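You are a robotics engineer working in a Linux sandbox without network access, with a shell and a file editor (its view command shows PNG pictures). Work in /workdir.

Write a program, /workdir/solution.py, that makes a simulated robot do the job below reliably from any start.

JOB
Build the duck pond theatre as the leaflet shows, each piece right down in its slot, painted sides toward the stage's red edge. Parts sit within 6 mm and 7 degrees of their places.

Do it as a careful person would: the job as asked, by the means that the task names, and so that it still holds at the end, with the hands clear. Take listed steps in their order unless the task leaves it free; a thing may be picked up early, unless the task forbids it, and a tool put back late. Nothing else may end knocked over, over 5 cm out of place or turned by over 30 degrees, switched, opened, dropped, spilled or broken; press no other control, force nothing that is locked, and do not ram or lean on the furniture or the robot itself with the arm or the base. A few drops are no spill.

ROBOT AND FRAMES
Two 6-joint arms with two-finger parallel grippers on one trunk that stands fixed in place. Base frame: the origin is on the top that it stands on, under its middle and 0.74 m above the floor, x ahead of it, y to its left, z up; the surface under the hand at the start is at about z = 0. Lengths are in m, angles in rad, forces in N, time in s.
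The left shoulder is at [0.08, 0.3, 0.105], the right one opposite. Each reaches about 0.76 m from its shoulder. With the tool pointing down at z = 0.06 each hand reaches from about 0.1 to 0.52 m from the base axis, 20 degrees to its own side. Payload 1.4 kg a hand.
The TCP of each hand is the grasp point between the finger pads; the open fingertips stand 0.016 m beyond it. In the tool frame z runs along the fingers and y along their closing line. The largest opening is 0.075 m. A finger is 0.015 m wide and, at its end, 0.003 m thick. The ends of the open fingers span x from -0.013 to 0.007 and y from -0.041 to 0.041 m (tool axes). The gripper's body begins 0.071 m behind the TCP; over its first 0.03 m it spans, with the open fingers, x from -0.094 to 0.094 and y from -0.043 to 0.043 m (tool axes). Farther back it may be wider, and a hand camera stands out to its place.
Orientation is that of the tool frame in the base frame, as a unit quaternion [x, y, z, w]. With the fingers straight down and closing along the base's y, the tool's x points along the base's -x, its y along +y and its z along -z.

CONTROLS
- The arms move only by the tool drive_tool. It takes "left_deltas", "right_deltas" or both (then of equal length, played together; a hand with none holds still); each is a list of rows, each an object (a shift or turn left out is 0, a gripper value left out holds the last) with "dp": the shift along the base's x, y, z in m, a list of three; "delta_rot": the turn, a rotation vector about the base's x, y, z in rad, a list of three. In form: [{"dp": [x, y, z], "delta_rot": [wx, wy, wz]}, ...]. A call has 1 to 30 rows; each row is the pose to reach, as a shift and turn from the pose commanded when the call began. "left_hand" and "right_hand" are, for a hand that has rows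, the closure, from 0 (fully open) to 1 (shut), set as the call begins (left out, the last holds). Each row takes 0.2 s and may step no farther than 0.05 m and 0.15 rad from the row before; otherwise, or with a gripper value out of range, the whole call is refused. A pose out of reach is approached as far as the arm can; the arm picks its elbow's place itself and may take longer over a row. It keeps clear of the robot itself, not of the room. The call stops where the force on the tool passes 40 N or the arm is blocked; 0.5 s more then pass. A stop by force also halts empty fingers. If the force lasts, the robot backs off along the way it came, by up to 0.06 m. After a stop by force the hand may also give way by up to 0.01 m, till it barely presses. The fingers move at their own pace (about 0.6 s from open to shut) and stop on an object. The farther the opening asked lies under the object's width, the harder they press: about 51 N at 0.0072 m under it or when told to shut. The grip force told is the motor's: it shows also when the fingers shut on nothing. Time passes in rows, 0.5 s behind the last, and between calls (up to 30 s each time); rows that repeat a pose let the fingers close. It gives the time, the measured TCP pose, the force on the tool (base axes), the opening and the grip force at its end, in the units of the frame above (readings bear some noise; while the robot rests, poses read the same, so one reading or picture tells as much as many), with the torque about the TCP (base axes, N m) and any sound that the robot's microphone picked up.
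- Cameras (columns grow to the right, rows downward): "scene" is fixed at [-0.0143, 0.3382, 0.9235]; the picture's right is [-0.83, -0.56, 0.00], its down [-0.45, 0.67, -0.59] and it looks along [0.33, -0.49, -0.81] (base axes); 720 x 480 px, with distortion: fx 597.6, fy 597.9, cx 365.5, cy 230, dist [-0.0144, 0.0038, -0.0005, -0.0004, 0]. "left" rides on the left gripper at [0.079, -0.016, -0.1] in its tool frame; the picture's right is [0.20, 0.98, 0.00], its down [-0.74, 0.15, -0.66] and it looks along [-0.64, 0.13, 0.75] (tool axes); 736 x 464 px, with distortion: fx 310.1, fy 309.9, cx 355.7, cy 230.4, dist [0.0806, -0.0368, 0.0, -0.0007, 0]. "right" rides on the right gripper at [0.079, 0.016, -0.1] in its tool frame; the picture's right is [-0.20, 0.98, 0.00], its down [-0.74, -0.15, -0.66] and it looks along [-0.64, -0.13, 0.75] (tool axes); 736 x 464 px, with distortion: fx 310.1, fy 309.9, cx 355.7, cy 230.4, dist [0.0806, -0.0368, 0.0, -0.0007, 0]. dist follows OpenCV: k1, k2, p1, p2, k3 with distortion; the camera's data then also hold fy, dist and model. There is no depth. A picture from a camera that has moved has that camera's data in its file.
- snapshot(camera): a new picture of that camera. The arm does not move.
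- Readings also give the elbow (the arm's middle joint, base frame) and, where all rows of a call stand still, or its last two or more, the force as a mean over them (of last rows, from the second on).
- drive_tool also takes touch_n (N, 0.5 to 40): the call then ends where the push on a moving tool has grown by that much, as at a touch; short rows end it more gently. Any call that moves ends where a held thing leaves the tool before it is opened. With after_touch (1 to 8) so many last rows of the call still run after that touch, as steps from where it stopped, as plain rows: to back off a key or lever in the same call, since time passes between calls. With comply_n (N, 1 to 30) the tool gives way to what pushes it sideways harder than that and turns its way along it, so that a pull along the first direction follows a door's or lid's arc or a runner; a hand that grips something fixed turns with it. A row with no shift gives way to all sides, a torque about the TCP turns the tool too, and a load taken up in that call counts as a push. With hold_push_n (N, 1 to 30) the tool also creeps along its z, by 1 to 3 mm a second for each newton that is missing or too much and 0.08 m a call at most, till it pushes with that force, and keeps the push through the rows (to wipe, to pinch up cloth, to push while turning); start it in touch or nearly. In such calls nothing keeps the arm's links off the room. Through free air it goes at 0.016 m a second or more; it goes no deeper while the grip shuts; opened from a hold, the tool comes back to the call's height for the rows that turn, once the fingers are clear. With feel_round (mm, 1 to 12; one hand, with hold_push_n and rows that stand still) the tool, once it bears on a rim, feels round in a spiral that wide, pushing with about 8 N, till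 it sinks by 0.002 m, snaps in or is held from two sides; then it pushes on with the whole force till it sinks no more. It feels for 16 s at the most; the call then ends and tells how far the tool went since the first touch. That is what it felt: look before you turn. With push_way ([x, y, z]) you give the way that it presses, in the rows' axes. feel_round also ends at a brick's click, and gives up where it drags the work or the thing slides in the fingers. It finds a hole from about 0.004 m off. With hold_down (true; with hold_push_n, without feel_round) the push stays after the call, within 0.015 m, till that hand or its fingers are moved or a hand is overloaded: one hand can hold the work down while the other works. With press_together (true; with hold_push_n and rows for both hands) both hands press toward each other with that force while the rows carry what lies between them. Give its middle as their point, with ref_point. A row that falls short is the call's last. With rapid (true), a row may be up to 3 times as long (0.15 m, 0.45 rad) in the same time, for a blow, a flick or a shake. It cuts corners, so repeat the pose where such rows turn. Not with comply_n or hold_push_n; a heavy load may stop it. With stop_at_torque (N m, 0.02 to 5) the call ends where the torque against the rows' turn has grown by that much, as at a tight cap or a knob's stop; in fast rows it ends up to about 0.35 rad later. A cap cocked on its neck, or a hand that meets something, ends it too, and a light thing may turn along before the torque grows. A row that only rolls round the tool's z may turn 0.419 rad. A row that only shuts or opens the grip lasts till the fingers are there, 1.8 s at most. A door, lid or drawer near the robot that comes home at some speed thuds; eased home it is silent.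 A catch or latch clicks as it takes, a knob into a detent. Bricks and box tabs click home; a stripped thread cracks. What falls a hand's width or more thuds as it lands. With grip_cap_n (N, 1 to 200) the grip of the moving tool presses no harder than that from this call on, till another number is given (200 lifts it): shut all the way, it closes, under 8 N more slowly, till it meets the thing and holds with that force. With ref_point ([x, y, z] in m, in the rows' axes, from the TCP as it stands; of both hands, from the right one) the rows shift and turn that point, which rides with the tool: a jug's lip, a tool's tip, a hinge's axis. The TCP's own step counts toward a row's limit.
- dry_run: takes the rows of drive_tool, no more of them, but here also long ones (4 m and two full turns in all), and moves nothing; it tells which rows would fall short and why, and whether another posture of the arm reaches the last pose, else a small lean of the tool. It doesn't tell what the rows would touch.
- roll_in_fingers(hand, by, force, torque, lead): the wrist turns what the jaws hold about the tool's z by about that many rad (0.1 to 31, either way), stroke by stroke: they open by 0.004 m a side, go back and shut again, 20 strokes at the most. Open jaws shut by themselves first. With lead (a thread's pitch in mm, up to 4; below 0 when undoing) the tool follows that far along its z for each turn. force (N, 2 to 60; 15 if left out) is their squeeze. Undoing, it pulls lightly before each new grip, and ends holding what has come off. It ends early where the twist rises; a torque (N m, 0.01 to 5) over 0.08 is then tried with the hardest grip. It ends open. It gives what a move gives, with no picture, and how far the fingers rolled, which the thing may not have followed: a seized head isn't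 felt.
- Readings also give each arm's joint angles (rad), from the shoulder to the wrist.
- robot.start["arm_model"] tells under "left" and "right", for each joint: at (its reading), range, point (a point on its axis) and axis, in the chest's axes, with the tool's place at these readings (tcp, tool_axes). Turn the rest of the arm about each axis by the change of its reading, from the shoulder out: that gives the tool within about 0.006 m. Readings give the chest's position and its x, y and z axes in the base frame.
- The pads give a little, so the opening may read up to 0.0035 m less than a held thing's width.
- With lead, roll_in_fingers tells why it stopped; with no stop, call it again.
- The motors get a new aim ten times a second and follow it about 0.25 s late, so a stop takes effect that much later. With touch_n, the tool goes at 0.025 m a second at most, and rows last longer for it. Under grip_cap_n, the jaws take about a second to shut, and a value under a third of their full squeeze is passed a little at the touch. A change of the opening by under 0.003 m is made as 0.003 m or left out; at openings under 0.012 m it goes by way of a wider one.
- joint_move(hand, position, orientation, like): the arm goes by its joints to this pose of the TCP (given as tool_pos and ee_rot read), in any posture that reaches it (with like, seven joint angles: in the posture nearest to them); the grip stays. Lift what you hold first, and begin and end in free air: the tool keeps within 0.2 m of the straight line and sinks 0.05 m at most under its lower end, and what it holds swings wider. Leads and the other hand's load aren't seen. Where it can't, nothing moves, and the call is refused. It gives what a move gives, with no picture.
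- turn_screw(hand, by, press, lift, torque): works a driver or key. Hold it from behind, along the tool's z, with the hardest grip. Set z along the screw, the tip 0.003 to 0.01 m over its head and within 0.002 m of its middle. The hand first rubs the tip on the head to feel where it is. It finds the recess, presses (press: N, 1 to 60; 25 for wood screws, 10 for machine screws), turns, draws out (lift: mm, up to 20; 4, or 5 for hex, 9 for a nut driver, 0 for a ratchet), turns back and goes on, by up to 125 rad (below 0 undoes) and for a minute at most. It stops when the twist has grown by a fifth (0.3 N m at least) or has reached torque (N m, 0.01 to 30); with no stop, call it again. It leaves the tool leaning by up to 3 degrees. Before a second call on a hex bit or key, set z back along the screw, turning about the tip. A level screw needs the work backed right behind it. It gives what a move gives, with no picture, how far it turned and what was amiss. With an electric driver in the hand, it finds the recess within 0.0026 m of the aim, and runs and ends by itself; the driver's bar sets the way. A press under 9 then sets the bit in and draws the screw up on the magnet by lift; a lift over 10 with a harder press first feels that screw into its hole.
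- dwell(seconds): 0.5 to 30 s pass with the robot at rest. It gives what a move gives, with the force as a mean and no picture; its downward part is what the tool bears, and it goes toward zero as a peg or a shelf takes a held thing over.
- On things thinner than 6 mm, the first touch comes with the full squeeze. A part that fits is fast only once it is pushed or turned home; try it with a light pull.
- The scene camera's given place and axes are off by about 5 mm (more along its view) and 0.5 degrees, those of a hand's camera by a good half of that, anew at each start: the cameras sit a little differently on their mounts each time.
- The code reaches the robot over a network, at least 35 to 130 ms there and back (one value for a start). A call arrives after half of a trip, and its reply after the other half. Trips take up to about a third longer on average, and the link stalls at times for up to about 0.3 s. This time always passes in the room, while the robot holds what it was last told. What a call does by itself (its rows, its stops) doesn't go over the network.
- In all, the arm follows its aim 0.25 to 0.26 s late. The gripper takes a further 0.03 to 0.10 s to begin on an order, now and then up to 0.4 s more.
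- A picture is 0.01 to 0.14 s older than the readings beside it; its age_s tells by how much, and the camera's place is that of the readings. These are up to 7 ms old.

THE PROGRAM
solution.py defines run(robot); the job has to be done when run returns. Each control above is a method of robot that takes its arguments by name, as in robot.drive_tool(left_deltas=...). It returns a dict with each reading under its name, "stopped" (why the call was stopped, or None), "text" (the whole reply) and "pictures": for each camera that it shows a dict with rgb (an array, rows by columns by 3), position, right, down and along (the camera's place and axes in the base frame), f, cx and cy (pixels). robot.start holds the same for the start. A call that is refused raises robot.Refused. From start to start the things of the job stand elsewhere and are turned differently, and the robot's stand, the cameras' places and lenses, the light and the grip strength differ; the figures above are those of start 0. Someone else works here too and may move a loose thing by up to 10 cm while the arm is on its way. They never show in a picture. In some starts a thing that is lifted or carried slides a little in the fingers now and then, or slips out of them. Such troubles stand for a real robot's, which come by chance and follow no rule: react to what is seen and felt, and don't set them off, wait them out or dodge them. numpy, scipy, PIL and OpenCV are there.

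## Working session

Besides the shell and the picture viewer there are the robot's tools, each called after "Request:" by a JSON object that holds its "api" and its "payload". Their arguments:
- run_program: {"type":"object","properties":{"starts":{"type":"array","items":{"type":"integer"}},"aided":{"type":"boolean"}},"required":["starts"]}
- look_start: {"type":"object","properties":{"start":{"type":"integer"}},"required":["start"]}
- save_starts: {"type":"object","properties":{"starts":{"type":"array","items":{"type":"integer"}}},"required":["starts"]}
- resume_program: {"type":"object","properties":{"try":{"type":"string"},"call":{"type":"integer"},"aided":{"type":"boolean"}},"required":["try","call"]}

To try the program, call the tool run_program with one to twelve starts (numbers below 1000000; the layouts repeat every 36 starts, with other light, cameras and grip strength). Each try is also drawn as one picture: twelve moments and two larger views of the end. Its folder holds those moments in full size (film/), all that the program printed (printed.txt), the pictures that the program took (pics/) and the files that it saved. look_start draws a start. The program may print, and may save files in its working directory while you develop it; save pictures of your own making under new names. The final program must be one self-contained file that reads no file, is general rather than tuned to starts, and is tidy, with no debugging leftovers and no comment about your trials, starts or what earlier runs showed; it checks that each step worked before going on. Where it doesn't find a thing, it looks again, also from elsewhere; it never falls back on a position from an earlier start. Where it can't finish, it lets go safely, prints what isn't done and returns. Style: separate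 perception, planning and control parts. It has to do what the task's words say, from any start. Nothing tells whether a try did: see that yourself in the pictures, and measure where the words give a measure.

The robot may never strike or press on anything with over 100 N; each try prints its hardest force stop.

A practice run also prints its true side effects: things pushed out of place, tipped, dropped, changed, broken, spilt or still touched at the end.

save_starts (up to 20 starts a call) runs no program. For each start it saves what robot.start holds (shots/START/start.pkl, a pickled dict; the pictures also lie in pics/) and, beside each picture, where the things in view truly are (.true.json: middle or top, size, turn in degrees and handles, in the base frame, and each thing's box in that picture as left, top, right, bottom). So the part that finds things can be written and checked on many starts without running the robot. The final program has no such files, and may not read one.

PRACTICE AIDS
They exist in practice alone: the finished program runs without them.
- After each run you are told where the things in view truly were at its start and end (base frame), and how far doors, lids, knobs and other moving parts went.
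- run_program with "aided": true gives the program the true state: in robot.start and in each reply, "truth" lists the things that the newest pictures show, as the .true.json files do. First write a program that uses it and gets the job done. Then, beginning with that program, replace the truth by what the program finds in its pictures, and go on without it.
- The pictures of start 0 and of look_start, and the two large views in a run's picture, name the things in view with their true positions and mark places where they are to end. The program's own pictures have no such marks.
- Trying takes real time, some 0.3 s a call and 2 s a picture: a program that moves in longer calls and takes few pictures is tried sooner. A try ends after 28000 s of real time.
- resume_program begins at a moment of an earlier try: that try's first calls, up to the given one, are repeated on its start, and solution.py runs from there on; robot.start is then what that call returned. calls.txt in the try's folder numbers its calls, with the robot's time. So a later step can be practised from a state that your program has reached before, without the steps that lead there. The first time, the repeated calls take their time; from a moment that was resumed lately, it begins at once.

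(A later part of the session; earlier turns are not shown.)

```bash
cd /workdir; sed -n 281,520p src/p7_plan.py; cat src/p8_control.py
```

```text
def can_set_in(world, piece):
    """Whether the hand that holds the piece can bring it to its seat as it is held now."""
    held = Pinches(inverse(world.belief[piece.name])[None], 0, thickness(piece))
    return world.is_pinched(piece) and np.isfinite(Station(world, piece, world.holder(piece), held, -0.0015, SLOT_PLAY, True).marks[0])


def find_offer(world, piece, give, take, rng):
    """Joint angles at which one hand holds the piece out for the other, or None."""
    grasps, radii, berth = (give, take), CHAINS[give.hand].radii, CHAINS[give.hand].berth
    giver = Space(world, give.hand, give.open_gap, piece, inverse(give.tool), alone=True)
    taker = Space(world, take.hand, take.open_gap, without=[piece], alone=True)
    spots = carry(world.trunk.pose, rng.uniform((0.15, -0.2, 0.18), (0.45, 0.2, 0.45), (6000, 3)))
    frames = pose(spots, Rotation.from_quat(rng.normal(size=(len(spots), 4))).as_matrix())
    for _ in range(4):
        margins = np.min([space.margin(space.solve(frames @ grasp.tool @ pose((0, 0, back))))
                          for space, grasp in zip((giver, taker), grasps) for back in (0, -0.05)], 0)
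        order = np.argsort(frames[:, 2, 3] - 2 * np.minimum(margins, 0.25))[:60]
        frames, margins = frames[order[margins[order] > 0]], margins[order[margins[order] > 0]]
        if len(frames) == 0:
            return None
        q = giver.solve(frames @ give.tool), taker.solve(frames @ take.tool)
        read = [world.read_balls(grasp.hand, angles, grasp.open_gap) for grasp, angles in zip(grasps, q)]
        room = np.min([giver.clearance(q[0]) - 0.022, taker.clearance(q[1]) - 0.022, 0.1 * margins,
                       between(giver.balls(q[0]), radii, taker.balls(q[1]), berth), between(read[0], radii, read[1], berth)], 0)
        best = np.argsort(-room)[:15]
        for k in best[room[best] > 0.008][:2]:
            sides = [Space(world, grasp.hand, grasp.open_gap, without=[piece], extra=[Body(piece.shape, frames[k])],
                           alone=True).beside(rival[k], max(give.open_gap, take.open_gap)) for grasp, rival in zip(grasps, q[::-1])]
            if all(side.way_out(frames[k] @ grasp.tool)[1] > 0.002 for side, grasp in zip(sides, grasps)):
                return q[0][k]
        frames = np.repeat(frames[best], 100, 0)
        frames = pose(frames[:, :3, 3] + rng.normal(0, 0.03, (len(frames), 3)),
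                      Rotation.from_rotvec(rng.normal(0, 0.2, (len(frames), 3))).as_matrix() @ frames[:, :3, :3])
    return None


def rooms_between(firsts, seconds):
    """For each pair of grasps from the two lists, about how far apart the hands are while both hold the piece."""
    chain = CHAINS[firsts[0].hand]
    few = np.r_[0:len(chain.hand):5, -9:-5]
    a, b = (np.array([carry(g.tool, CHAINS[g.hand].hand_balls(g.open_gap)[few]) for g in grasps]) for grasps in (firsts, seconds))
    radii = chain.hand[few, 3]
    gaps = (cdist(balls, b.reshape(-1, 3)).reshape(len(few), len(b), -1) - radii[:, None, None] for balls in a)
    return np.array([(gap.min(0) - radii).min(1) for gap in gaps]) - 0.01


class GraspPlanner:
    """Finds the shortest chain of grasps, from hand to hand, that takes a piece to its seat."""

    def __init__(self, world, piece, rng, room, play):
        self.world, self.piece, self.rng, self.holder = world, piece, rng, world.holder(piece)
        self.faces = face_pinches(piece)
        self.station = functools.partial(Station, world, piece, room=room, play=play)
        self.goals = {hand: self.station(hand, self.faces, at_seat=True) for hand in HANDS}

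    def direct(self):
        """A grasp that serves from where the piece stands to its seat."""
        starts = {hand: self.station(hand, self.faces, at_seat=False) for hand in HANDS if not self.holder}
        options = [(self.faces.marks[k] + both[k], hand, k) for hand in starts
                   for both in [np.minimum(starts[hand].marks, self.goals[hand].marks)] for k in np.flatnonzero(np.isfinite(both))]
        for _, hand, k in sorted(options, reverse=True)[:60]:
            if starts[hand].has_exit(k) and self.goals[hand].has_exit(k):
                return Grasp(hand, self.faces.tools[k], self.faces.width)
        return None

    def indirect(self, *choices):
        """The next grasp of the best chain with one or two changes of hand. A piece that is not held yet
        is taken by one of these sets of pinches."""
        if self.holder:
            held = Grasp(self.holder, inverse(self.world.belief[self.piece.name]), self.world.belief.gaps[self.holder])
            held.mark, held.has_exit = 0, lambda: True
            firsts = {self.holder: [held]}
        else:
            firsts = {hand: [grasp for pinches in choices for grasp in
                             self._some(hand, pinches, self.station(hand, pinches, at_seat=False), 400 // len(choices))] for hand in HANDS}
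        lasts = {hand: self._some(hand, self.faces, self.goals[hand], 80) for hand in HANDS}
        short = [chain for hand in firsts for chain in self._chains(firsts[hand], lasts[other(hand)])]
        long = (chain for hand in firsts for chain in self._chains(firsts[hand], self._some(other(hand), self.faces, None, 300), lasts[hand]))
        for chains in (short, long):
            chains = (grasps for _, grasps in sorted(chains, key=lambda chain: -chain[0]) if grasps[0].has_exit() and grasps[-1].has_exit())
            for grasps in itertools.islice(chains, 15):
                offers = (find_offer(self.world, self.piece, *pair, self.rng) for pair in zip(grasps, grasps[1:]))
                grasps[1].offer = next(offers)
                if grasps[1].offer is not None and all(offer is not None for offer in offers):
                    return grasps[1] if self.holder else grasps[0]
        return None

    def _some(self, hand, pinches, station, count):
        """A varied choice among the pinches that suit a station, or among all."""
        marks, grasps = pinches.marks + (station.marks if station else 0), []
        for k in np.argsort(-marks - 1.5 * self.rng.gumbel(size=len(marks)))[:min(count, np.isfinite(marks).sum())]:
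            grasps.append(Grasp(hand, pinches.tools[k], pinches.width))
            grasps[-1].mark, grasps[-1].has_exit = marks[k], functools.partial(Station.has_exit, station, k)
        return grasps

    def _chains(self, firsts, seconds, thirds=None):
        """For each second grasp, a first and perhaps a third that go well with it, and the chain's mark."""
        sides = [firsts] if thirds is None else [firsts, thirds]
        if not seconds or not all(sides):
            return []
        marks, partners = np.array([grasp.mark for grasp in seconds]), []
        for side in sides:
            rooms = rooms_between(seconds, side)
            fits = np.where(rooms > 0.005, 150 * np.minimum(rooms, 0.035), -np.inf) + [grasp.mark for grasp in side]
            fits = fits + 0.4 * self.rng.gumbel(size=fits.shape)
            marks = marks + fits.max(1)
            partners.append([side[k] for k in fits.argmax(1)])
        return [(mark, (first, second, *third)) for mark, second, first, *third in zip(marks, seconds, *partners) if np.isfinite(mark)]


def choose_grasp(world, piece, rng):
    """The next grasp on the piece's way: roomy rather than tight, by one hand rather than by two, and square
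    on its faces rather than askew or by its edges."""
    planners = []
    for room, play in ((0.0025, 0), (0.001, SLOT_PLAY / 3), (0.0005, 0.8 * SLOT_PLAY)):
        planners.append(GraspPlanner(world, piece, rng, room, play))
        if grasp := planners[-1].direct():
            return grasp
    faces = planners[0].faces
    for choices in [[faces]] + world.is_loose(piece) * [[askew(faces)], list(edge_pinches(piece, rng))]:
        if grasp := planners[0].indirect(*choices) or planners[2].indirect(*choices):
            return grasp
    return None


def bites_well(world, piece, grasp):
    """Whether both fingers get half way down the edges of a lying piece before one stands on something."""
    tool, space = piece.pose @ grasp.tool, Space(world, grasp.hand, grasp.open_gap, without=[piece], alone=True)
    tips = carry(shifted(tool, -space.depth(tool) * UP), FINGERTIP + np.outer((1, -1), (0, grasp.width / 2, 0)))
    return (carry(inverse(piece.pose), tips)[:, 0] * piece.pose[2, 0] < 0).all()


def choose_shove(world, piece, rng):
    """For a piece that lies beside a step: open fingers over its edges, and the least shift along their closing line
    after which they sink well deeper. None if there is no such."""
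    options = []
    for (tools, marks, width), hand in itertools.product(list(edge_pinches(piece, rng)), HANDS):
        tools = shifted(tools, 0.004 * piece.pose[2, :3])
        station = Station(world, piece, hand, Pinches(tools, marks, width), 0.0005, 0, False)
        marks = 0.15 * marks + station.marks + 2 * np.abs(tools[:, 0, 2]) + rng.gumbel(size=len(marks)) / 2
        options += [(marks[k], station, k, Grasp(hand, tools[k], width)) for k in np.flatnonzero(np.isfinite(marks))]
    for _, station, k, grasp in sorted(options, key=lambda option: -option[0])[:400]:
        tool, space = station.tools[k], Space(world, grasp.hand, grasp.open_gap, without=[piece], alone=True)
        for way in np.outer((1, -1), unit(tool[:3, 1] * (1, 1, 0))):
            depths = np.array([space.depth(shifted(tool, step * way)) for step in np.arange(0, 0.025, 0.003)])
            for step in np.flatnonzero(depths[:-3] > depths[0] + 0.005)[:1]:
                if depths[:step + 4].all() and station.has_exit(k):
                    return grasp, 0.003 * step * way
    return None


def choose_drag(world, piece, grasp):
    """A piece that is lifted by its edges far from its middle swings down. This tells the shift that brings its middle
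    toward where the fingers have room, or None if there is no need or no way."""
    tool, space = piece.pose @ grasp.tool, Space(world, grasp.hand, grasp.open_gap, without=[piece], alone=True)
    shift = (carry(tool, FINGERTIP) - piece.middle) * (1, 1, 0)
    free = np.minimum.accumulate(space.clearance(space.line(shifted(tool, 0.002 * UP), shift))) > 0
    return free.mean() * shift if free.mean() > 0.3 and np.linalg.norm(shift) > 0.05 else None


def choose_steadying(world, piece):
    """A grasp whose wide open fingers go round the top of a leaning piece and close where it would stand upright."""
    (tools, _, width), opening = face_pinches(piece), 0.028
    heights = carry(tools, PINCH[None])[:, 0, 2]
    places = world.leaning(piece, 0) @ tools[heights > heights.max() - 0.02]
    options = []
    for hand in HANDS:
        space = Space(world, hand, width + opening, alone=True)
        q = space.solve(places)
        free = Space(world, hand, width + opening, without=[piece], alone=True).clearance(q)
        marks = 7 * np.minimum(space.margin(q), 0.2) + 100 * np.minimum(free, 0.015) - 5 * np.abs(places[:, 1, 3])
        options += [(marks[k], space, places[k]) for k in np.flatnonzero((free > 0.005) & (space.clearance(q) > 0.001))]
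    for _, space, tool in sorted(options, key=lambda option: -option[0])[:40]:
        if space.way_out(tool)[1] > 0.001:
            return Grasp(space.hand, inverse(piece.pose) @ tool, width, opening)
    return None


def choose_rest(space, rng):
    """A pose of the tool at which its load and it are as low as can be, 0.02 m over a bare part of the table."""
    tools = space.tool(rng.uniform(space.chain.LOW, space.chain.HIGH, (20000, 6)))
    points = carry(tools, np.r_[space.load[::8], space.chain.hand_balls(space.gap)[::8]])
    tools = shifted(tools, np.outer(0.025 - points[..., 2].min(1), UP))
    heights = carry(tools, space.load[::8])[..., 2].mean(1)
    order = np.argsort(heights)
    order = order[(space.margin(space.solve(tools[order])) > 0.15) & (np.abs(tools[order, :2, 3]) < (0.25, 0.5)).all(1)][:600]
    free = order[space.clearance(space.solve(tools[order])) > 0.016]
    return tools[free[0]] if len(free) else None


def choose_view(world, space, hand, points, facing, rng, distance=0.15, room=0.02):
    """Joint angles from which the hand's camera sees the points best: from the side they face, and from no
    nearer than the distance."""
    chain, mount, target, here = space.chain, world.belief[hand, "mount"], points.mean(0), world.belief.joints(hand)
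    scene, rival = world.bodies(), world.arm_balls(other(hand))

    def framed(local):
        slopes = local[..., :2] / np.maximum(local[..., 2:], 1e-3)
        return np.minimum(1.05 - np.abs(slopes[..., 0]), np.minimum(slopes[..., 1] + 0.68, 0.6 * np.abs(slopes[..., 0]) - 0.05 - slopes[..., 1]))

    def share_seen(camera):
        eye = camera[:3, 3]
        lengths, rays = np.linalg.norm(points - eye, axis=1), unit(points - eye)
        seen = (trace(eye, rays, scene, 0.3 * MM)[0] > lengths - MM) & (framed(rays @ camera[:3, :3]) > 0)
        along = np.clip((rival - eye) @ rays.T, 0, lengths)
        gaps = np.linalg.norm(eye + along[..., None] * rays - rival[:, None], axis=2)
        return (seen & (gaps > chain.radii[:, None]).all(0)).mean()

    q, best = rng.uniform(chain.LOW, chain.HIGH, (30000, 6)), []
    q[:, 0] = rng.uniform(-1.3, 1.7, len(q))
    for scatter in (0.25, 0.12, 0.06):
        cameras = space.tool(q) @ mount
        offsets = cameras[:, :3, 3] - target
        lengths = np.linalg.norm(offsets, axis=1)
        scores = np.log(np.maximum(offsets @ unit(np.asarray(facing, float)), 1e-3) / lengths) - np.abs(np.log(lengths / distance))
        scores += 4 * np.minimum(framed(carry(inverse(cameras), points[::len(points) // 7 + 1])), 0.2).mean(1)
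        scores += 3 * np.minimum(np.sin(q[:, 4]), 0.6) - 0.06 * np.linalg.norm(q - here, axis=1)
        order = np.flatnonzero((space.margin(q) > 0.08) & (cameras[:, 2, 3] > 0.05) & (offsets[:, 2] > 0.01))
        order = order[np.argsort(-scores[order])][:300]
        order = order[space.clearance(q[order]) > room][:25]
        best = sorted(best + [(scores[k] + 3 * share_seen(cameras[k]), q[k]) for k in order], key=lambda option: -option[0])[:5]
        if not best:
            return None
        q = np.vstack([angles + rng.normal(0, scatter, (500, 6)) for _, angles in best])
    return best[0][1]
# ======================================================================================
# Control
# ======================================================================================


class Trouble(Exception):
    """A step did not work."""


def damped_step(rates, wanted, chosen):
    """The step of the chosen joints that comes nearest to the wanted change."""
    rates = rates * chosen
    return np.linalg.solve(rates.T @ rates + 1e-4 * np.eye(6), rates.T @ wanted)


class Arm:
    """Drives one arm. A moving joint trails its command by a lead that grows with its load. A resting joint sticks
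    till the command is half as far ahead again, so small steps are made by swings that fade out round the aim."""
    LEAD = np.array([0.0045, 0.003, 0.013, 0.008, 0.008, 0.0085])
    LEAD_PER_LOAD = np.array([0, 0.0018, 0, 0.008, 0.018, 0])
    BIAS = np.array([0, -0.002, -0.002, -0.0023, -0.0007, 0])
    SWINGS = np.repeat([1.9, -1.7, 1.5, -1.3, 1.1, -0.9], 2)
    SHOULDER = np.eye(6)[1]

    def __init__(self, robot, hand, belief):
        self.robot, self.hand, self.belief, self.chain = robot, hand, belief, CHAINS[hand]
        belief.note(robot.start)
        self.command, self.adrift, self.way_back = self.reading, True, []
        self.extra = {way: np.zeros(6) for way in (1, 0, -1)}

    @property
    def reading(self):
        return self.belief.readings[self.hand]

    @property
    def gap(self):
        return self.belief.gaps[self.hand]

    @property
    def tool(self):
        return self.belief.tool(self.hand)

    def _friction(self, q):
        return self.LEAD + self.LEAD_PER_LOAD * np.abs(self.chain.load(q))

    def _lead(self, q, ways):
        return self.BIAS + ways * self._friction(q) + np.abs(ways) * np.where(ways > 0, self.extra[1], self.extra[-1])

    def _learn(self, ways):
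        """Corrects the leads of the joints that have just moved freely these ways."""
        surprise = self.command - self.reading - self._lead(self.reading, ways)
        for way in (1, -1):
            self.extra[way] += 0.4 * np.where(ways == way, np.clip(surprise, -0.006, 0.006), 0)

    def anchor(self):
        """Makes the present pose the commanded one, which the robot does not tell. Near the other arm it may refuse."""
        q = np.clip(self.reading, self.chain.LOW + 0.01, self.chain.HIGH - 0.01)
        tool = self.chain.tool(q)
        with contextlib.suppress(self.robot.Refused):
            self.belief.note(self.robot.joint_move(hand=self.hand, position=tool[:3, 3].tolist(), like=np.insert(q, 2, 0).tolist(),
                                                   orientation=Rotation.from_matrix(tool[:3, :3]).as_quat().tolist()))
            self.command, self.adrift = q, False

    def send(self, commands, **options):
        """Plays commanded joint angles, one set a row; a step that is too long for a row takes several."""
        rows = [self.command]
        for q in np.clip(commands, self.chain.LOW + 0.004, self.chain.HIGH - 0.004):
            step = difference(self.chain.tool(q), self.chain.tool(rows[-1]))
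            count = int(max(np.linalg.norm(step[:3]) / 0.044, np.linalg.norm(step[3:]) / 0.135)) + 1
            rows += list(np.linspace(rows[-1], q, count + 1)[1:])
        for first in range(1, len(rows), 30):
            part, origin = rows[first:first + 30], self.chain.tool(self.command)
            steps = [difference(tool, origin) for tool in self.chain.tool(part)]
            deltas = [{"dp": step[:3].tolist(), "delta_rot": step[3:].tolist()} for step in steps]
            reply = self.robot.drive_tool(**{self.hand + "_deltas": deltas}, **options)
            self.belief.note(reply)
            if reply["stopped"] or "out of reach" in reply["text"]:
                self.command, self.adrift = self.reading, True
                self.way_back = rows[np.linalg.norm(np.array(rows) - self.reading, axis=1).argmin()::-1]
                raise Trouble("the %s arm stopped: %s" % (self.hand, reply["stopped"] or "out of reach"))
            self.command = part[-1]

    def back_off(self):
        """After a stop, goes back a little along the way it came."""
        rows, self.way_back = self.way_back, []
        here = self.chain.tool(self.reading)[:3, 3]
        rows = list(itertools.takewhile(lambda q: np.linalg.norm(self.chain.tool(q)[:3, 3] - here) < 0.05, rows))
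        if rows:
            self.send(rows)

    def grip(self, gap, rows=4, force=200):
        self.send([self.command] * rows, grip_cap_n=force, **{self.hand + "_hand": float(np.clip(1 - gap / WIDEST_GAP, 0, 1))})

    def travel(self, space, path):
        """Follows a path of true joint angles, slowly where there is little room."""
        self.extra = {way: 0.6 * extra for way, extra in self.extra.items()}
        rows = []
        for a, b in zip(path, path[1:]):
            q = np.linspace(a, b, 60)
            tools = self.chain.tool(q)
            shift = np.linalg.norm(np.diff(tools[:, :3, 3], axis=0), axis=1)
            swing = np.linalg.norm(np.diff(tools[:, :3, :3], axis=0), axis=(1, 2)) / np.sqrt(2)
            pace = np.clip(0.9 * minimum_filter1d(space.clearance(q), 9)[1:], 0.007, 0.032)
            times = np.r_[0, np.cumsum(np.maximum(shift, 0.26 * swing) / pace)]
            marks = np.interp(np.linspace(0, times[-1], int(times[-1]) + 2)[1:], times, np.linspace(0, 1, 60))
            q, ways = a + (b - a) * np.r_[marks, 1, 1][:, None], np.sign(b - a)
            rows += list(q - self.belief.joint_errors(self.hand, q, ways) + self._lead(q, ways))
        self.send(rows + rows[-1:])
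        self.belief.ways[self.hand] = ways

    def glide(self, tool, pace=0.006):
        """Moves the tool in a straight line to a pose in the board's frame. Tells the ways of the joints that slid."""
        start, before = self.tool, self.reading
        step = difference(tool, start)
        count = int(max(np.linalg.norm(step[:3]), 0.2 * np.linalg.norm(step[3:])) / pace) + 1
        line = np.array([nudged(start, step * part) for part in np.linspace(0, 1, count + 1)])
        path = self.chain.solve(inverse(self.belief.stand(self.hand)) @ line)
        if np.isnan(path).any():
            raise Trouble("the %s arm does not reach" % self.hand)
        ways, rows = self.belief.ways[self.hand].copy(), []
        moving = np.abs(path - path[0]).max(0) > 0.15 * self._friction(before)
        for last, q in zip(path, path[1:]):
            ways = np.where(moving & (np.abs(q - last) > 1e-4), np.sign(q - last), ways)
            aim = q - self.belief.joint_errors(self.hand, q - (path[0] - before), ways)
            rows.append(np.where(moving, aim + self._lead(aim, np.sign(ways)), before + self.BIAS))
        self.send([rows[0] - 0.8 * moving * (path[1] - path[0])] + rows + rows[-1:] * 2)
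        return np.where(moving & (ways * (self.reading - before) > 0.004), np.sign(ways), 0)

    def rates(self, point):
        """How a frame that rides with the tool shifts and turns with each joint, in the board's frame."""
        q, stand = self.belief.joints(self.hand), self.belief.stand(self.hand)
        moved = stand @ self.chain.tool(q + 1e-5 * np.eye(6)) @ point
        return np.array([difference(frame, self.tool @ point) for frame in moved]).T / 1e-5

    def trim(self, aim, weights, point=np.eye(4)):
        """One correction of a frame that rides with the tool: a glide if it is far from the aim, else a small step
        by as few joints as serve."""
        miss = difference(self.tool @ point, aim)
        if np.linalg.norm(weights @ miss) > 0.006:
            self._learn(self.glide(aim @ inverse(point)))
            SAY("settle", difference(self.tool @ point, aim), "glide")
            return
        rates, friction, wanted = self.rates(point), self._friction(self.reading), -weights @ miss
        weighted = weights @ rates
        scatter = np.square(0.16 * friction * np.linalg.norm(weighted, axis=0)) + (0.005 * friction) ** 2
        steps = [damped_step(weighted, wanted, np.array(chosen)) for chosen in itertools.product((0, 1), repeat=6)][1:]
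        step = min(steps, key=lambda s: np.square(weighted @ s - wanted).sum() + scatter[s != 0].sum() + 3e-4 * s @ s)
        swing = (step != 0) * friction * np.where(np.abs(rates[2]) > 0.1, np.sign(rates[2]), np.sign(step))
        ways = np.where(step == 0, self.belief.ways[self.hand], 0)
        middle = self.belief.joints(self.hand) + step - self.belief.joint_errors(self.hand, self.reading, ways)
        self.send(middle + self.BIAS + (step != 0) * self.extra[0] + np.r_[self.SWINGS, 0][:, None] * swing)
        self.extra[0] += 0.4 * (step != 0) * np.clip(middle - self.reading, -0.005, 0.005)
        self.belief.shake(self.hand, ways, step != 0)
        SAY("settle", difference(self.tool @ point, aim), "%.2f>%.2f" % (np.linalg.norm(wanted) / MM, np.linalg.norm(weights @ difference(self.tool @ point, aim)) / MM), step / MM)

    def settle(self, aim, weights, tolerance, tries):
        for _ in range(tries):
            if np.linalg.norm(weights @ difference(self.tool, aim)) > tolerance:
                self.trim(aim, weights)

    def plunge(self, angle):
        """Lowers the tool by the shoulder alone, so that it keeps to one arc however the joint slips."""
        rest, lead = self.reading + self.BIAS, self._friction(self.reading)
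        self.send(rest + self.SHOULDER * (lead + angle * np.array([0, 0.4, 0.7, 1, 1])[:, None]))
```

```bash
cd /workdir; sed -n 1,290p src/p9_job.py
```

```text
# ======================================================================================
# The job
# ======================================================================================


class Builder:
    PARKED = np.array([-0.75, -0.35, 1.45, 1.1, 1.57, 0.0])
    MOST_STEPS = 24
    ROUGHLY = np.diag([1, 1, 0.5, 0.05, 0.05, 0.05])
    FEELERS = np.array([(0, 0), (0, 0), (1, 0), (-1, 0), (0, 1.3), (0, -1.3)]) * MM

    def __init__(self, robot):
        self.robot, self.world = robot, World()
        self.belief, self.eyes = self.world.belief, Eyes(robot, self.world)
        self.arms = {hand: Arm(robot, hand, self.belief) for hand in HANDS}
        self.rng, self.misses = np.random.default_rng(1), collections.Counter()

    # Moving about

    def space(self, hand, **options):
        held = self.world.held_by(hand)
        return Space(self.world, hand, self.arms[hand].gap, held, held and self.belief[held.name], **options)

    def go(self, hand, q):
        if q is None or np.isnan(q).any():
            raise Trouble("the %s arm does not reach" % hand)
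        arm, space = self.arms[hand], self.space(hand)
        path = Router(space, self.belief.joints(hand), q, self.rng).route()
        if path is None:
            raise Trouble("no free path for the %s arm" % hand)
        arm.travel(space, path)
        if arm.adrift and space.clearance(q[None])[0] > 0.02:
            arm.anchor()

    def park(self, hand):
        if np.abs(self.belief.joints(hand) - self.PARKED).max() > 0.15:
            self.go(hand, self.PARKED)

    def withdraw(self, hand, space):
        """Draws open fingers off what is between them."""
        arm, space.LEAST_MARGIN = self.arms[hand], 0.01
        out = space.way_out(arm.tool)[0]
        arm.glide(shifted(arm.tool, -0.035 * arm.tool[:3, 2] if out is None else out))

    # Looking

    def look(self, camera, *pieces):
        """Looks again where the stage is not as it should be, for the arm may still have been swinging.
        A hand sees what it holds edge on, so the other one is asked when that seems to have slid."""
        board, stage, held = self.world.board, self.world.stage, self.world.held_by(camera)
        for _ in range(3):
            view = self.eyes.view(camera)
            sight = self.eyes.examine(view, *pieces)
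            if held in view.jolts:
                self.belief.loosen(held.name, self.world.jolt(held))
                self.look(other(camera), *pieces)
            if sight.get(stage, sight.get(board, True)):
                return sight
            SAY("fixture missed", sight.get(board), sight.get(stage))
            self.belief.note(self.robot.dwell(seconds=0.5))
        if stage in sight:
            stage.lost = True
            raise Trouble("the stage is not where it was")
        return sight

    def watch(self, hand, points, facing, pieces=(), space=None, **options):
        """Moves a hand to where it sees the points, and looks."""
        self.go(hand, choose_view(self.world, space or self.space(hand), hand, points, facing, self.rng, **options))
        return self.look(hand, *pieces)

    def survey(self, hand, pieces, distance=0.24):
        """Looks at the theatre from one side to see how these pieces stand in it. Tells of each whether it was there."""
        self.park(other(hand))
        points = np.vstack([piece.outline(40 // len(pieces) + 3) for piece in pieces])
        self.watch(hand, points, (-0.9, -CHAINS[hand].side, 1), distance=distance, room=0.03)
        view, sight = self.eyes.last_view, {}
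        for piece in pieces:
            self.belief.renew(piece.name, World.IN_SLOT if piece.part.hangs else World.TIPPED)
        for piece in pieces:
            sight[piece] = self.eyes.examine(view, piece, *self.world.bearers(piece), *self.world.riders(piece)).get(piece)
        SAY("survey", *["%s:%s/%.0f" % (p.name[:8], sight[p], 1000 * turn_vector(self.belief[p.name])[1]) for p in pieces])
        return sight

    def verify(self, piece):
        """Surveys a built-in piece closely from both sides; it is lost if it should show and does not."""
        sights = [self.survey(hand, [piece], 0.18)[piece] for hand in HANDS]
        piece.lost = False in sights and True not in sights

    def review(self, hand, pieces):
        for piece, seen in self.survey(hand, pieces).items():
            if seen is False:
                self.verify(piece)

    def locate(self, thing, views=()):
        """Finds a thing wherever it is: from above, then where it seems to be or last was, then all over the table,
        till it is plain in two pictures of the hands' cameras and the last one has changed nothing."""
        patch = np.array(list(itertools.product((-0.07, 0, 0.07), (-0.1, 0, 0.1), [0.01])))
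        spots = itertools.cycle([thing.middle * (1, 1, 0), *itertools.product((0.14, -0.04, -0.2), (-0.25, 0, 0.25), [0])])
        views, size = collections.deque(views, 7), np.linalg.norm(thing.shape.high - thing.shape.low)
        if thing.lost and not views:
            for hand in HANDS:
                self.park(hand)
            views.append(self.eyes.view("scene"))
            self.eyes.examine(views[0])
        for side in np.resize((0.7, -0.7, 0), 14):
            before, plain = thing.outline(40), self.eyes.find(views, thing) if views else []
            SAY("locate", thing.name, len(views), len(plain), thing.middle * 1000, turn_vector(thing.pose) * 57.3)
            if sum(view.camera in HANDS for view in plain) >= 2 and np.abs(thing.outline(40) - before).max() < 0.004:
                return
            points = patch + next(spots) if thing.lost else thing.outline(40)
            hands = [hand for hand in HANDS if not self.world.held_by(hand)]
            hand = min(hands, key=lambda hand: abs(self.belief.stand(hand)[1, 3] + CHAINS[hand].foot[1] - points[:, 1].mean() - 0.2 * side))
            self.park(other(hand))
            self.watch(hand, points, (-0.7, side, 1), distance=0.26 if thing.lost else np.clip(size, 0.17, 0.26), room=0.03)
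            views.append(self.eyes.last_view)
        thing.lost = True
        raise Trouble("the %s is not to be found" % thing.name)

    def find_kit(self):
        """Finds the board and parks the arms. Where the fixed camera does not show it well, the hands look from above."""
        found = self.eyes.find_board("scene")
        for hand, arm in self.arms.items():
            arm.anchor()
            self.eyes.calibrate_mount(hand)
            arm.glide(shifted(arm.tool, 0.03 * UP), 0.02)
            self.park(hand)
        for hand in HANDS:
            if not found:
                self.go(hand, choose_view(self.world, self.space(hand), hand, self.world.stage.outline(20), UP, self.rng, 0.36, 0.039))
                found = self.eyes.find_board(hand)
                self.park(hand)
        if not found:
            raise Trouble("the kit is not in sight")

    def prepare(self):
        """Finds the board and the leaflet, learns the errors of the arms and cameras, and finds what lies loose."""
        self.find_kit()
        staged, views = self.look("scene").get(self.world.stage), [self.eyes.last_view]
        self.eyes.find(views, self.world.leaflet)
        if not staged:
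            self.locate(self.world.stage)
        for hand, arm in self.arms.items():
            side = -CHAINS[hand].side
            for (x, y), (u, v), distance in (((0.03, 0.12), (-0.3, 0.2), 0.33), ((0, 0), (0, 1), 0.25), ((0.03, 0.2), (-0.8, -0.3), 0.25)):
                spots = np.array(list(itertools.product((-0.08, 0, 0.08), (-0.1, 0, 0.1), [0.03]))) + (x, side * y, 0)
                self.watch(hand, spots, (u, side * v, 1), distance=distance, room=0.039)
                views.append(self.eyes.last_view)
                if arm.gap > 0.05:
                    arm.grip(0.014, 5)
                    self.eyes.calibrate_mount(hand)
            self.park(hand)
        self.eyes.find(views, self.world.leaflet)
        SAY("leaflet", self.world.leaflet.lost, self.world.leaflet.pose[:3, 3] * 1000)
        for piece in filter(self.world.is_loose, self.world.pieces.values()):
            self.locate(piece, views)

    def feel(self, piece):
        """Makes sure by the gap between the fingers that the piece is still there."""
        hand = self.world.holder(piece)
        if self.arms[hand].gap < 0.0015:
            self.world.suppose(piece, pose(piece.middle * (1, 1, 0), piece.rests[0]), 0.05)
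            piece.lost = True
            raise Trouble("the %s has slipped out of the %s hand" % (piece.name, hand))

    def watch_held(self, piece, facing, heading):
        """Looks at a held piece with the other hand's camera, and at its seat if it is heading there by these joint angles."""
        hand = other(self.world.holder(piece))
        space, points = self.space(hand), self.world.landmarks(piece) if heading else piece.outline(40)
        for q in heading:
            space.beside(q)
        distance = max(0.15, 0.75 * np.ptp(points, axis=0).max())
        return self.watch(hand, points, piece.pose[:3, :3] @ facing, (piece, *self.world.bearers(piece)), space, distance=distance).get(piece)

    def check_grip(self, piece, heading=()):
        """Finds how the piece sits in its hand now."""
        for slide, facing in ((0.006, (-1, 0, 0.5)), (0.012, (-1, 0, 1.2)), (0.015, (1, 0, 1))):
            self.feel(piece)
            self.belief.let_slip(piece.name, spread(slide, 0, slide, 0, 10 * slide, 0))
            if self.watch_held(piece, facing, heading) or slide > 0.01 and self.eyes.find_swung(self.eyes.last_view, piece):
                self.look(self.world.holder(piece), piece, *self.world.bearers(piece))
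                return
        raise Trouble("the %s is not to be seen in the hand" % piece.name)

    def look_both(self, piece):
        """Tells whether the piece is where it is thought to be, or None if neither camera can tell.
        The camera of a hand that holds it has the worse view."""
        near = (piece, *self.world.bearers(piece))
        sights = [self.look(hand, *near).get(piece) for hand in sorted(HANDS, key=lambda hand: hand == self.world.holder(piece))]
        return next((seen for seen in sights if seen is not None), None)

    # Taking

    def reach(self, piece, grasp):
        """Brings the open fingers round the piece; round the edges of a lying one, down to what it lies on.
        From so near a piece may match poorly, so one that was found again twice from afar is trusted."""
        hand, arm = grasp.hand, self.arms[grasp.hand]
        SAY("grasp", piece.name, grasp.hand, grasp.tool[:3, 2], carry(grasp.tool, PINCH) * 1000, grasp.width)
        if abs(arm.gap - grasp.open_gap) > 0.0025:
            arm.grip(grasp.open_gap)
        space, planned = self.space(hand), piece.pose
        space.LEAST_MARGIN = 0.02
        out = space.way_out(planned @ grasp.tool)[0]
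        if out is None:
            raise Trouble("no way for the fingers to the %s" % piece.name)
        self.go(hand, space.solve(shifted(planned @ grasp.tool, out)))
        missing = self.look(hand, piece).get(piece) is False and self.misses[piece] < 2
        self.misses[piece] = self.misses[piece] + 1 if missing else 0
        if missing or np.linalg.norm(piece.pose[:3, 3] - planned[:3, 3]) > 0.012:
            piece.lost = missing and not self.world.holder(piece)
            raise Trouble("the %s is not where it was" % piece.name)
        weights = np.diag([0.5, 1, 0.5, 0.03, 0.03, 0.03]) @ np.kron(np.eye(2), arm.tool[:3, :3].T)
        arm.settle(shifted(grasp.aim(piece.pose, planned), out), weights, 0.002, 2)
        arm.glide(grasp.aim(piece.pose, planned))
        self.look(hand, piece)
        arm.settle(grasp.aim(piece.pose, planned), weights, 0.0012, 3)
        if not grasp.by_faces:
            arm.glide(shifted(arm.tool, -(self.space(hand, without=[piece]).depth(arm.tool) + 0.006) * UP), 0.002)

    def close_on(self, piece, grasp):
        arm = self.arms[grasp.hand]
        self.reach(piece, grasp)
        arm.grip(0, 6 if grasp.by_faces else 9, 200 if grasp.by_faces else 20)
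        SAY("shut", difference(arm.tool, piece.pose @ grasp.tool), arm.gap, grasp.width)
        if abs(arm.gap + 0.001 - grasp.width) > (0.003 if grasp.by_faces else 0.008) or arm.gap < 0.0015:
            raise Trouble("the fingers have missed the %s" % piece.name)

    def steady(self, piece):
        """Stands a piece that leans in its slot upright, between fingers that all but close."""
        grasp = choose_steadying(self.world, piece)
        if grasp is None:
            raise Trouble("no way to stand the %s upright" % piece.name)
        arm = self.arms[grasp.hand]
        self.park(other(grasp.hand))
        self.reach(piece, grasp)
        arm.grip(grasp.width + 0.002, 6)
        arm.grip(grasp.open_gap - 0.01)
        self.belief.reset(piece.name, World.TIPPED, piece.part.seat, "stage")
        self.withdraw(grasp.hand, self.space(grasp.hand))

    def shove(self, piece, grasp, shift):
        """Pushes a lying piece sideways with one of the open fingers."""
        arm, slack = self.arms[grasp.hand], 0.9 * Grasp.OPENING * unit(shift)
        self.park(other(grasp.hand))
        self.reach(piece, grasp)
        arm.glide(shifted(arm.tool, shift + slack - 0.005 * UP), 0.002)
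        SAY("shoved", difference(arm.tool, piece.pose @ grasp.tool), shift * 1000)
        self.world.suppose(piece, shifted(piece.pose, shift), 0.005)
        arm.glide(shifted(arm.tool, 0.03 * UP - slack))

    def drag(self, piece, grasp, shift):
        """Draws a lying piece along by its edges, and lets go."""
        arm = self.arms[grasp.hand]
        self.park(other(grasp.hand))
        self.close_on(piece, grasp)
        arm.glide(shifted(arm.tool, 0.002 * UP), 0.002)
        arm.glide(shifted(arm.tool, shift), 0.005)
        arm.grip(grasp.open_gap, 6)
        self.world.suppose(piece, shifted(piece.pose, shift), 0.005)
        self.withdraw(grasp.hand, self.space(grasp.hand))

    def take(self, piece, grasp):
        arm = self.arms[grasp.hand]
        self.park(other(grasp.hand))
        self.close_on(piece, grasp)
        self.belief.loosen(piece.name, World.IN_SLOT)
        self.belief.hand_over(piece.name, grasp.hand)
        lifted = shifted(arm.tool, (piece.part.gate + 0.008) * UP)
        arm.glide(lifted, 0.003)
        if arm.tool[2, 3] < lifted[2, 3] - 0.003:
            arm.glide(shifted(lifted, 0.002 * UP), 0.003)
        self.belief.loosen("board", spread(0.0002, 0.0002, 0, 0, 0, 0.0005))
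        self.belief.lay_flat(piece.name, *grasp.plane)
        if not grasp.by_faces:
            self.belief.let_slip(piece.name, spread(0.002, 0.001, 0.003, 0.06, 0.04, 0.06))
        self.belief.let_slip(piece.name, spread(0.002, 0, 0.002, 0, 0.02, 0))
        self.feel(piece)
        self.look(grasp.hand, piece)
        SAY("grip", difference(self.belief[piece.name], inverse(grasp.tool)))

    def pass_on(self, piece, grasp):
        giver = self.arms[other(grasp.hand)]
        self.park(grasp.hand)
        self.go(giver.hand, grasp.offer)
        self.check_grip(piece)
        self.close_on(piece, grasp)
        self.feel(piece)
        self.belief.hand_over(piece.name, grasp.hand)
        giver.grip(giver.gap + Grasp.OPENING + 0.001)
        self.belief.lay_flat(piece.name, *grasp.plane)
        self.withdraw(giver.hand, self.space(giver.hand))
```

```bash
cd /workdir; sed -n 291,560p src/p9_job.py; cat dev/sol_full.py; cat dev/lib.py
```

```text
        self.park(giver.hand)

    # Setting in

    def tool_for(self, piece, height, offset=0.0, seat=None):
        seat = self.world.goal(piece) if seat is None else seat
        return seat @ piece.part.way_in(height, offset) @ inverse(self.belief[piece.name])

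    def bring(self, piece):
        """Carries the piece to the roomiest height from which it can sink straight to its seat.
        Tells some joint angles on the way down."""
        hand, part = self.world.holder(piece), piece.part
        space, yielding = self.space(hand, alone=True), self.space(hand, alone=True).near_seat(piece)
        space.LEAST_MARGIN = yielding.LEAST_MARGIN = 0.02
        q = space.solve(np.array([self.tool_for(piece, part.gate + rise, part.offset) for rise in np.arange(0.006, 0.06, 0.004)]))
        room = np.where(np.minimum.accumulate(yielding.clearance(q)) > -0.002, np.minimum(space.clearance(q), 0.022), -1)
        self.park(other(hand))
        self.go(hand, q[np.argmax(room - 1e-4 * np.arange(len(q)))])
        return [angles for angles in (q[0], space.solve(self.tool_for(piece, 0))) if np.isfinite(angles).all()]

    def look_in_hand(self, piece, slip):
        """Looks with both cameras at a held piece that may have slid this far, and at what is to bear it."""
        self.feel(piece)
        self.belief.let_slip(piece.name, spread(np.array([1, 0.12, 1, 3, 10, 3]) * slip))
        for bearer in self.world.bearers(piece):
            self.belief.loosen(bearer.name, World.TIPPED / 4 if piece.part.hangs else 400 * slip * World.IN_SLOT)
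        return self.look_both(piece)

    def line_up(self, piece, feeler):
        """Sets the piece's tip on the arc that leads through its gate. Tells how far the shoulder has to turn."""
        arm, part = self.arms[self.world.holder(piece)], piece.part
        tip = pose((0, 0, -part.gate))
        for trims in range(9):
            point = self.belief[piece.name] @ tip
            rate = arm.rates(point)[:, 1]
            way = rate / -rate[2]
            entry = shifted(self.world.goal(piece) @ part.way_in(part.gate - 0.001, part.offset) @ tip, (*feeler, 0))
            aim = nudged(entry, -0.006 * way)
            miss = difference(arm.tool @ point, aim)
            weights = np.diag([1, 0.8, 0.25 if miss[2] < 0 else 0.1, max(0.02, 0.3 * part.span),
                               0.028 if part.lean[0] else 0.015, max(0.015, part.span)])
            weights[:, 2] += weights @ (way * (1, 1, 0, 1, 1, 1))
            if np.linalg.norm(weights @ miss) < 0.0006 + 0.00005 * trims or trims == 8:
                SAY("lined", miss, trims, way * MM ** 0)
                return max(miss[2] + 0.011, 0.005) / -rate[2]
            arm.trim(aim, weights, point)
            self.look(arm.hand, piece, *self.world.bearers(piece))

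    def pass_gate(self, piece, heading):
        """Lines the piece up over its gate and lets it plunge through. Where it catches, lifts it and aims anew,
        also with a look from the side."""
        arm, gate, offset = self.arms[self.world.holder(piece)], piece.part.gate, piece.part.offset
        for attempt, feeler in enumerate(self.FEELERS):
            arm.settle(self.tool_for(piece, gate + 0.006, offset), self.ROUGHLY, 0.004, 1)
            if attempt == 1:
                self.belief.let_slip(piece.name, spread(0.001, 0.0002, 0.001, 0.005, 0.01, 0.003))
                self.look(other(arm.hand), piece, *self.world.bearers(piece))
                self.watch_held(piece, (-1, CHAINS[arm.hand].side, 0.7), heading)
            if not self.look_in_hand(piece, 0.001):
                raise Trouble("the %s has moved in the fingers" % piece.name)
            arm.plunge(self.line_up(piece, feeler))
            SAY("plunged", self.world.offsets(piece).ravel(), attempt)
            if self.world.height(piece) > gate - 0.0035:
                arm.glide(self.tool_for(piece, gate - 0.007, offset), 0.003)
                SAY("pushed", self.world.offsets(piece).ravel())
            self.belief.loosen("stage", World.BRUSHED)
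            if self.world.height(piece) < gate - 0.0035:
                return
            arm.glide(shifted(arm.tool, 0.007 * UP), 0.003)
            for bearer in self.world.bearers(piece):
                self.belief.reset(bearer.name, World.TIPPED if piece.part.hangs else World.IN_SLOT, bearer.part.seat, "stage")
        raise Trouble("the %s does not go in" % piece.name)

    def hook_on(self, piece):
        """Brings the piece's front up to its bearer, so that the hook passes behind that on the way down."""
        arm, ready = self.arms[self.world.holder(piece)], False
        for press in np.array([0.3, 0.3, 0.8, 0.5, 1.2, 0.5, 1.5, 0.5]) * MM:
            arm.glide(self.tool_for(piece, 0.0105 if ready else 0.018, press), 0.002)
            self.look_in_hand(piece, 0.0005)
            SAY("hook", ready, self.world.standoff(piece) * 1000, self.world.height(piece) * 1000, turn_vector(self.world.bearers(piece)[0].pose)[1])
            if self.world.standoff(piece) < -0.006:
                break
            if self.world.height(piece) < 0.0135:
                return
            ready = self.world.standoff(piece) > -0.0011
        raise Trouble("the %s does not hook on" % piece.name)

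    def sink_in_notch(self, piece):
        """Lets a hooked piece plunge into its notch. It is never lifted far, for its hook would draw the bearer out."""
        arm, lean = self.arms[self.world.holder(piece)], piece.part.lean[0]
        for attempt, feeler in enumerate(np.array([0, 0, 1, -1, 1.8, -1.8]) * MM):
            seat = pose(self.world.leaning(piece, lean)[:3, 3], self.world.goal(piece)[:3, :3])
            if attempt or np.linalg.norm((self.tool_for(piece, 0.0105, 0, seat) - arm.tool)[:3, 3]) > 0.004:
                arm.glide(self.tool_for(piece, 0.0105, 0, seat), 0.002)
            self.look_in_hand(piece, 0.0015)
            if self.world.standoff(piece) < -0.0045:
                raise Trouble("the %s's hook is not behind its bearer" % piece.name)
            for _ in range(3):
                point, offsets = self.belief[piece.name], self.world.offsets(piece).mean(0)
                rate = arm.rates(point)[:, 1]
                miss = offsets[1] - (offsets[2] - NOTCH_DEPTH * MM) * rate[1] / rate[2] - feeler
                SAY("notch", offsets * 1000, miss * 1000, turn_vector(piece.pose)[1], turn_vector(self.world.bearers(piece)[0].pose)[1])
                if abs(miss) < 0.0005:
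                    break
                arm.trim(shifted(arm.tool @ point, (0, -miss, 0)), np.diag([0.3, 1, 0.4, 0.02, 0.02, 0.01]), point)
                self.look(arm.hand, piece, *self.world.bearers(piece))
            arm.plunge(max(self.world.height(piece) + 0.001, 0.005) / -rate[2])
            SAY("plunged", self.world.offsets(piece).ravel(), attempt)
            if self.world.height(piece) < 0.0055:
                return

    def set_in(self, piece):
        hand, bearers = self.world.holder(piece), self.world.bearers(piece)
        arm = self.arms[hand]
        heading = self.bring(piece)
        self.check_grip(piece, heading)
        if not can_set_in(self.world, piece):
            return
        self.pass_gate(piece, heading)
        if piece.part.hangs:
            self.hook_on(piece)
            self.sink_in_notch(piece)
            upright = shifted(self.world.leaning(piece, 0.005), self.world.offsets(piece).mean(0) * (0, 1, 0))
            arm.glide(upright @ inverse(self.belief[piece.name]), 0.002)
            self.belief.reset(bearers[0].name, World.TIPPED, bearers[0].part.seat, "stage")
        else:
            arm.glide(self.tool_for(piece, 0), 0.003)
        seen = self.look_in_hand(piece, 0.002)
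        SAY("sunk", self.world.offsets(piece).ravel(), seen, turn_vector(piece.pose)[1])
        home = self.world.standoff(piece) > -0.0045 if piece.part.hangs else self.world.is_seated(piece, piece.part.gate - 0.003)
        if seen is False or not home:
            raise Trouble("the %s is not down in its seat" % piece.name)
        self.belief.hand_over(piece.name, piece.part.carrier)
        arm.grip(thickness(piece) + Grasp.RELEASE)
        self.withdraw(hand, self.space(hand).near_seat(piece))
        self.belief.loosen("stage", World.BRUSHED)
        self.belief.loosen(piece.name, spread(0.001, 0.001, 0.003, 0.02, 0.03, 0.01))
        for bearer in bearers:
            self.belief.loosen(bearer.name, World.IN_SLOT)
        self.look_both(piece)
        SAY("left", self.world.offsets(piece).ravel(), turn_vector(piece.pose)[1])
        self.review(other(hand), self.world.touchy(piece))

    def put_down(self, piece):
        """Lays a piece that cannot be built in on the table."""
        hand = self.world.holder(piece)
        arm, space = self.arms[hand], self.space(hand)
        tool = choose_rest(space, self.rng)
        self.go(hand, None if tool is None else space.solve(tool))
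        arm.glide(shifted(tool, -0.022 * UP), 0.003)
        self.belief.hand_over(piece.name, None)
        arm.grip(arm.gap + 0.03, 6)
        self.withdraw(hand, self.space(hand))

    # The whole

    def come_clear(self):
        """After a step has failed: lifts what is held out of its slot and draws empty hands back."""
        for arm in self.arms.values():
            arm.back_off()
        for hand, arm in sorted(self.arms.items(), key=lambda item: bool(self.world.held_by(item[0]))):
            space = self.space(hand)
            space.LEAST_MARGIN = 0
            if self.world.held_by(hand):
                room = space.clearance(space.line(arm.tool, 0.04 * UP))
                arm.glide(shifted(arm.tool, 0.004 * np.argmax(np.minimum(room, 0.006)) * UP), 0.003)
            elif space.clearance(self.belief.joints(hand)[None])[0] < 0.006:
                arm.grip(arm.gap + 0.006)
                self.withdraw(hand, self.space(hand))

    def attempt(self, step, *arguments, tries=1):
        """Does a step, and comes clear each time that it fails. Tells whether it worked."""
        for _ in range(tries):
            try:
                step(*arguments)
                return True
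            except (Trouble, self.robot.Refused) as trouble:
                print("A step failed:", trouble)
                if step != self.come_clear:
                    self.attempt(self.come_clear, tries=2)
        return False

    def pick_up(self, piece):
        """Takes a piece. One that has to be taken by its edges may first be slid to where the fingers get a better hold."""
        grasp = choose_grasp(self.world, piece, self.rng)
        if self.world.is_loose(piece) and not (grasp and (grasp.by_faces or bites_well(self.world, piece, grasp))):
            if shove := choose_shove(self.world, piece, self.rng):
                return self.shove(piece, *shove)
        if grasp is None:
            raise Trouble("no way to grasp the %s" % piece.name)
        shift = None if grasp.by_faces else choose_drag(self.world, piece, grasp)
        return self.take(piece, grasp) if shift is None else self.drag(piece, grasp, shift)

    def change_hands(self, piece):
        """Where the other hand finds no way to take the piece, looks at it anew, and at last lays it down."""
        for _ in range(3):
            if grasp := choose_grasp(self.world, piece, self.rng):
                return self.pass_on(piece, grasp)
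            self.check_grip(piece)
        return self.put_down(piece)

    def advance(self, piece):
        """Does the next thing that the piece needs."""
        world = self.world
        if world.stage.lost:
            self.locate(world.stage)
        if world.holder(piece):
            self.feel(piece)
            return self.set_in(piece) if can_set_in(world, piece) else self.change_hands(piece)
        if world.is_built_in(piece):
            self.verify(piece)
        if piece.lost or world.is_loose(piece):
            self.locate(piece)
        if world.is_done(piece):
            return None
        if world.is_built_in(piece) and world.is_seated(piece):
            leaner = world.bearers(piece)[0] if piece.part.hangs else piece
            self.steady(leaner)
            return self.review(self.rng.choice(HANDS), world.touchy(leaner))
        return self.pick_up(piece)

    def inspect(self):
        for hand in HANDS:
            self.review(hand, list(filter(self.world.is_built_in, self.world.pieces.values())))

    def build(self):
        """Builds the pieces in, and mends what a last look from both sides finds amiss."""
        steps = collections.Counter()
        while unfinished := self.world.unfinished():
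            piece = unfinished[0]
            steps[piece] += 1
            if steps[piece] > self.MOST_STEPS:
                return
            STEP(self, piece)
            self.attempt(self.advance, piece)
            if not self.world.unfinished():
                self.attempt(self.inspect, tries=2)

    def finish(self):
        for piece in filter(self.world.holder, self.world.pieces.values()):
            self.put_down(piece)
        for hand in HANDS:
            self.park(hand)


def run(robot):
    builder = Builder(robot)
    if builder.attempt(builder.prepare, tries=3):
        builder.build()
    builder.attempt(builder.finish, tries=3)
    unfinished = [piece.name for piece in builder.world.unfinished()]
    print("Not done: " + ", ".join(unfinished) if unfinished else "The theatre is built.")
import sys; sys.path.insert(0,'/workdir/dev')
from rig import *
def job(b,spy):
    if b.attempt(b.prepare,tries=3): b.build()
    checkpoint(b,'end'); b.attempt(b.finish,tries=3); print('UNFINISHED',[p.name for p in b.world.unfinished()])
run=rigged(job)
import os; os.environ["OPENBLAS_NUM_THREADS"]=os.environ["OMP_NUM_THREADS"]="1"
import glob,pickle,json,os,sys,time
_src="".join(open(f).read()+"\n\n" for f in sorted(glob.glob("/workdir/src/p*.py")))
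if open('/workdir/dev/_all.py').read()!=_src: open('/workdir/dev/_all.py','w').write(_src)
exec(compile(_src,'/workdir/dev/_all.py','exec'))
np.set_printoptions(precision=4,suppress=True,linewidth=180)
def save(n,im): cv2.imwrite('/workdir/pics/'+n+'.png',np.ascontiguousarray(np.clip(im,0,255).astype(np.uint8)[...,::-1]))
def start(n): return pickle.load(open(f'/workdir/shots/{n}/start.pkl','rb'))
def truth(n): return json.load(open(f'/workdir/shots/{n}/pics/000_scene.true.json'))['things']
def stage_xy(n):
    t=[x for x in truth(n) if x['name']=='sky flat'][0]['centre']
    return np.array([t[0]-0.182,t[1]-0.267])
def draw(view,sets,sc=1,flip=True,text='',hid=True):
    im=view.image.copy()
    if hid: m=view.cover<9; im[m]=im[m]*0.75+[0,0,40]
    im=cv2.resize(im,None,fx=sc,fy=sc,interpolation=cv2.INTER_CUBIC); im=np.clip(im,0,255).astype(np.uint8)
    for e in sets:
        if e.view is not view: continue
        px=view.project(e.points()); m=e.misses if e.misses is not None else np.zeros(len(e))
        for p,k in zip(px,m):
            cv2.circle(im,tuple(np.round(((p+.5)*sc-.5)*16).astype(int)),14,(0,0,255) if k<1 else (255,0,0),-1,cv2.LINE_AA,4)
    if flip: im=np.ascontiguousarray(im[::-1,::-1])
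    cv2.putText(im,text,(5,18),0,0.55,(255,0,255),2)
    return im
def grid(ims,cols):
    ims=[cv2.resize(i,ims[0].shape[1::-1]) for i in ims]
    while len(ims)%cols: ims.append(ims[0]*0)
    return np.vstack([np.hstack(ims[i:i+cols]) for i in range(0,len(ims),cols)])
def ortho(view,o,u,v,w,h,scene=None):
    j,i=np.meshgrid(np.arange(w),np.arange(h))
    P=(np.array(o)+j[...,None]*np.array(u)+i[...,None]*np.array(v)).reshape(-1,3)
    m=view.project(P).reshape(h,w,2).astype(np.float32); ok=view.shows(P,1).reshape(h,w)
    return cv2.remap(view.image,m[...,0],m[...,1],cv2.INTER_CUBIC),ok
FITS=[]
def REPORT(fit,attempt): FITS.append(fit)
class Still:
    def __init__(s,st): s.start=st
    def snapshot(s,camera): return s.start
def reads(belief,r):
    for h in HANDS: belief.read(h,CHAINS[h].solve(pose(r[h+'_tool_pos'],Rotation.from_quat(r[h+'_ee_rot']).as_matrix())),r[h+'_finger_gap'])
```

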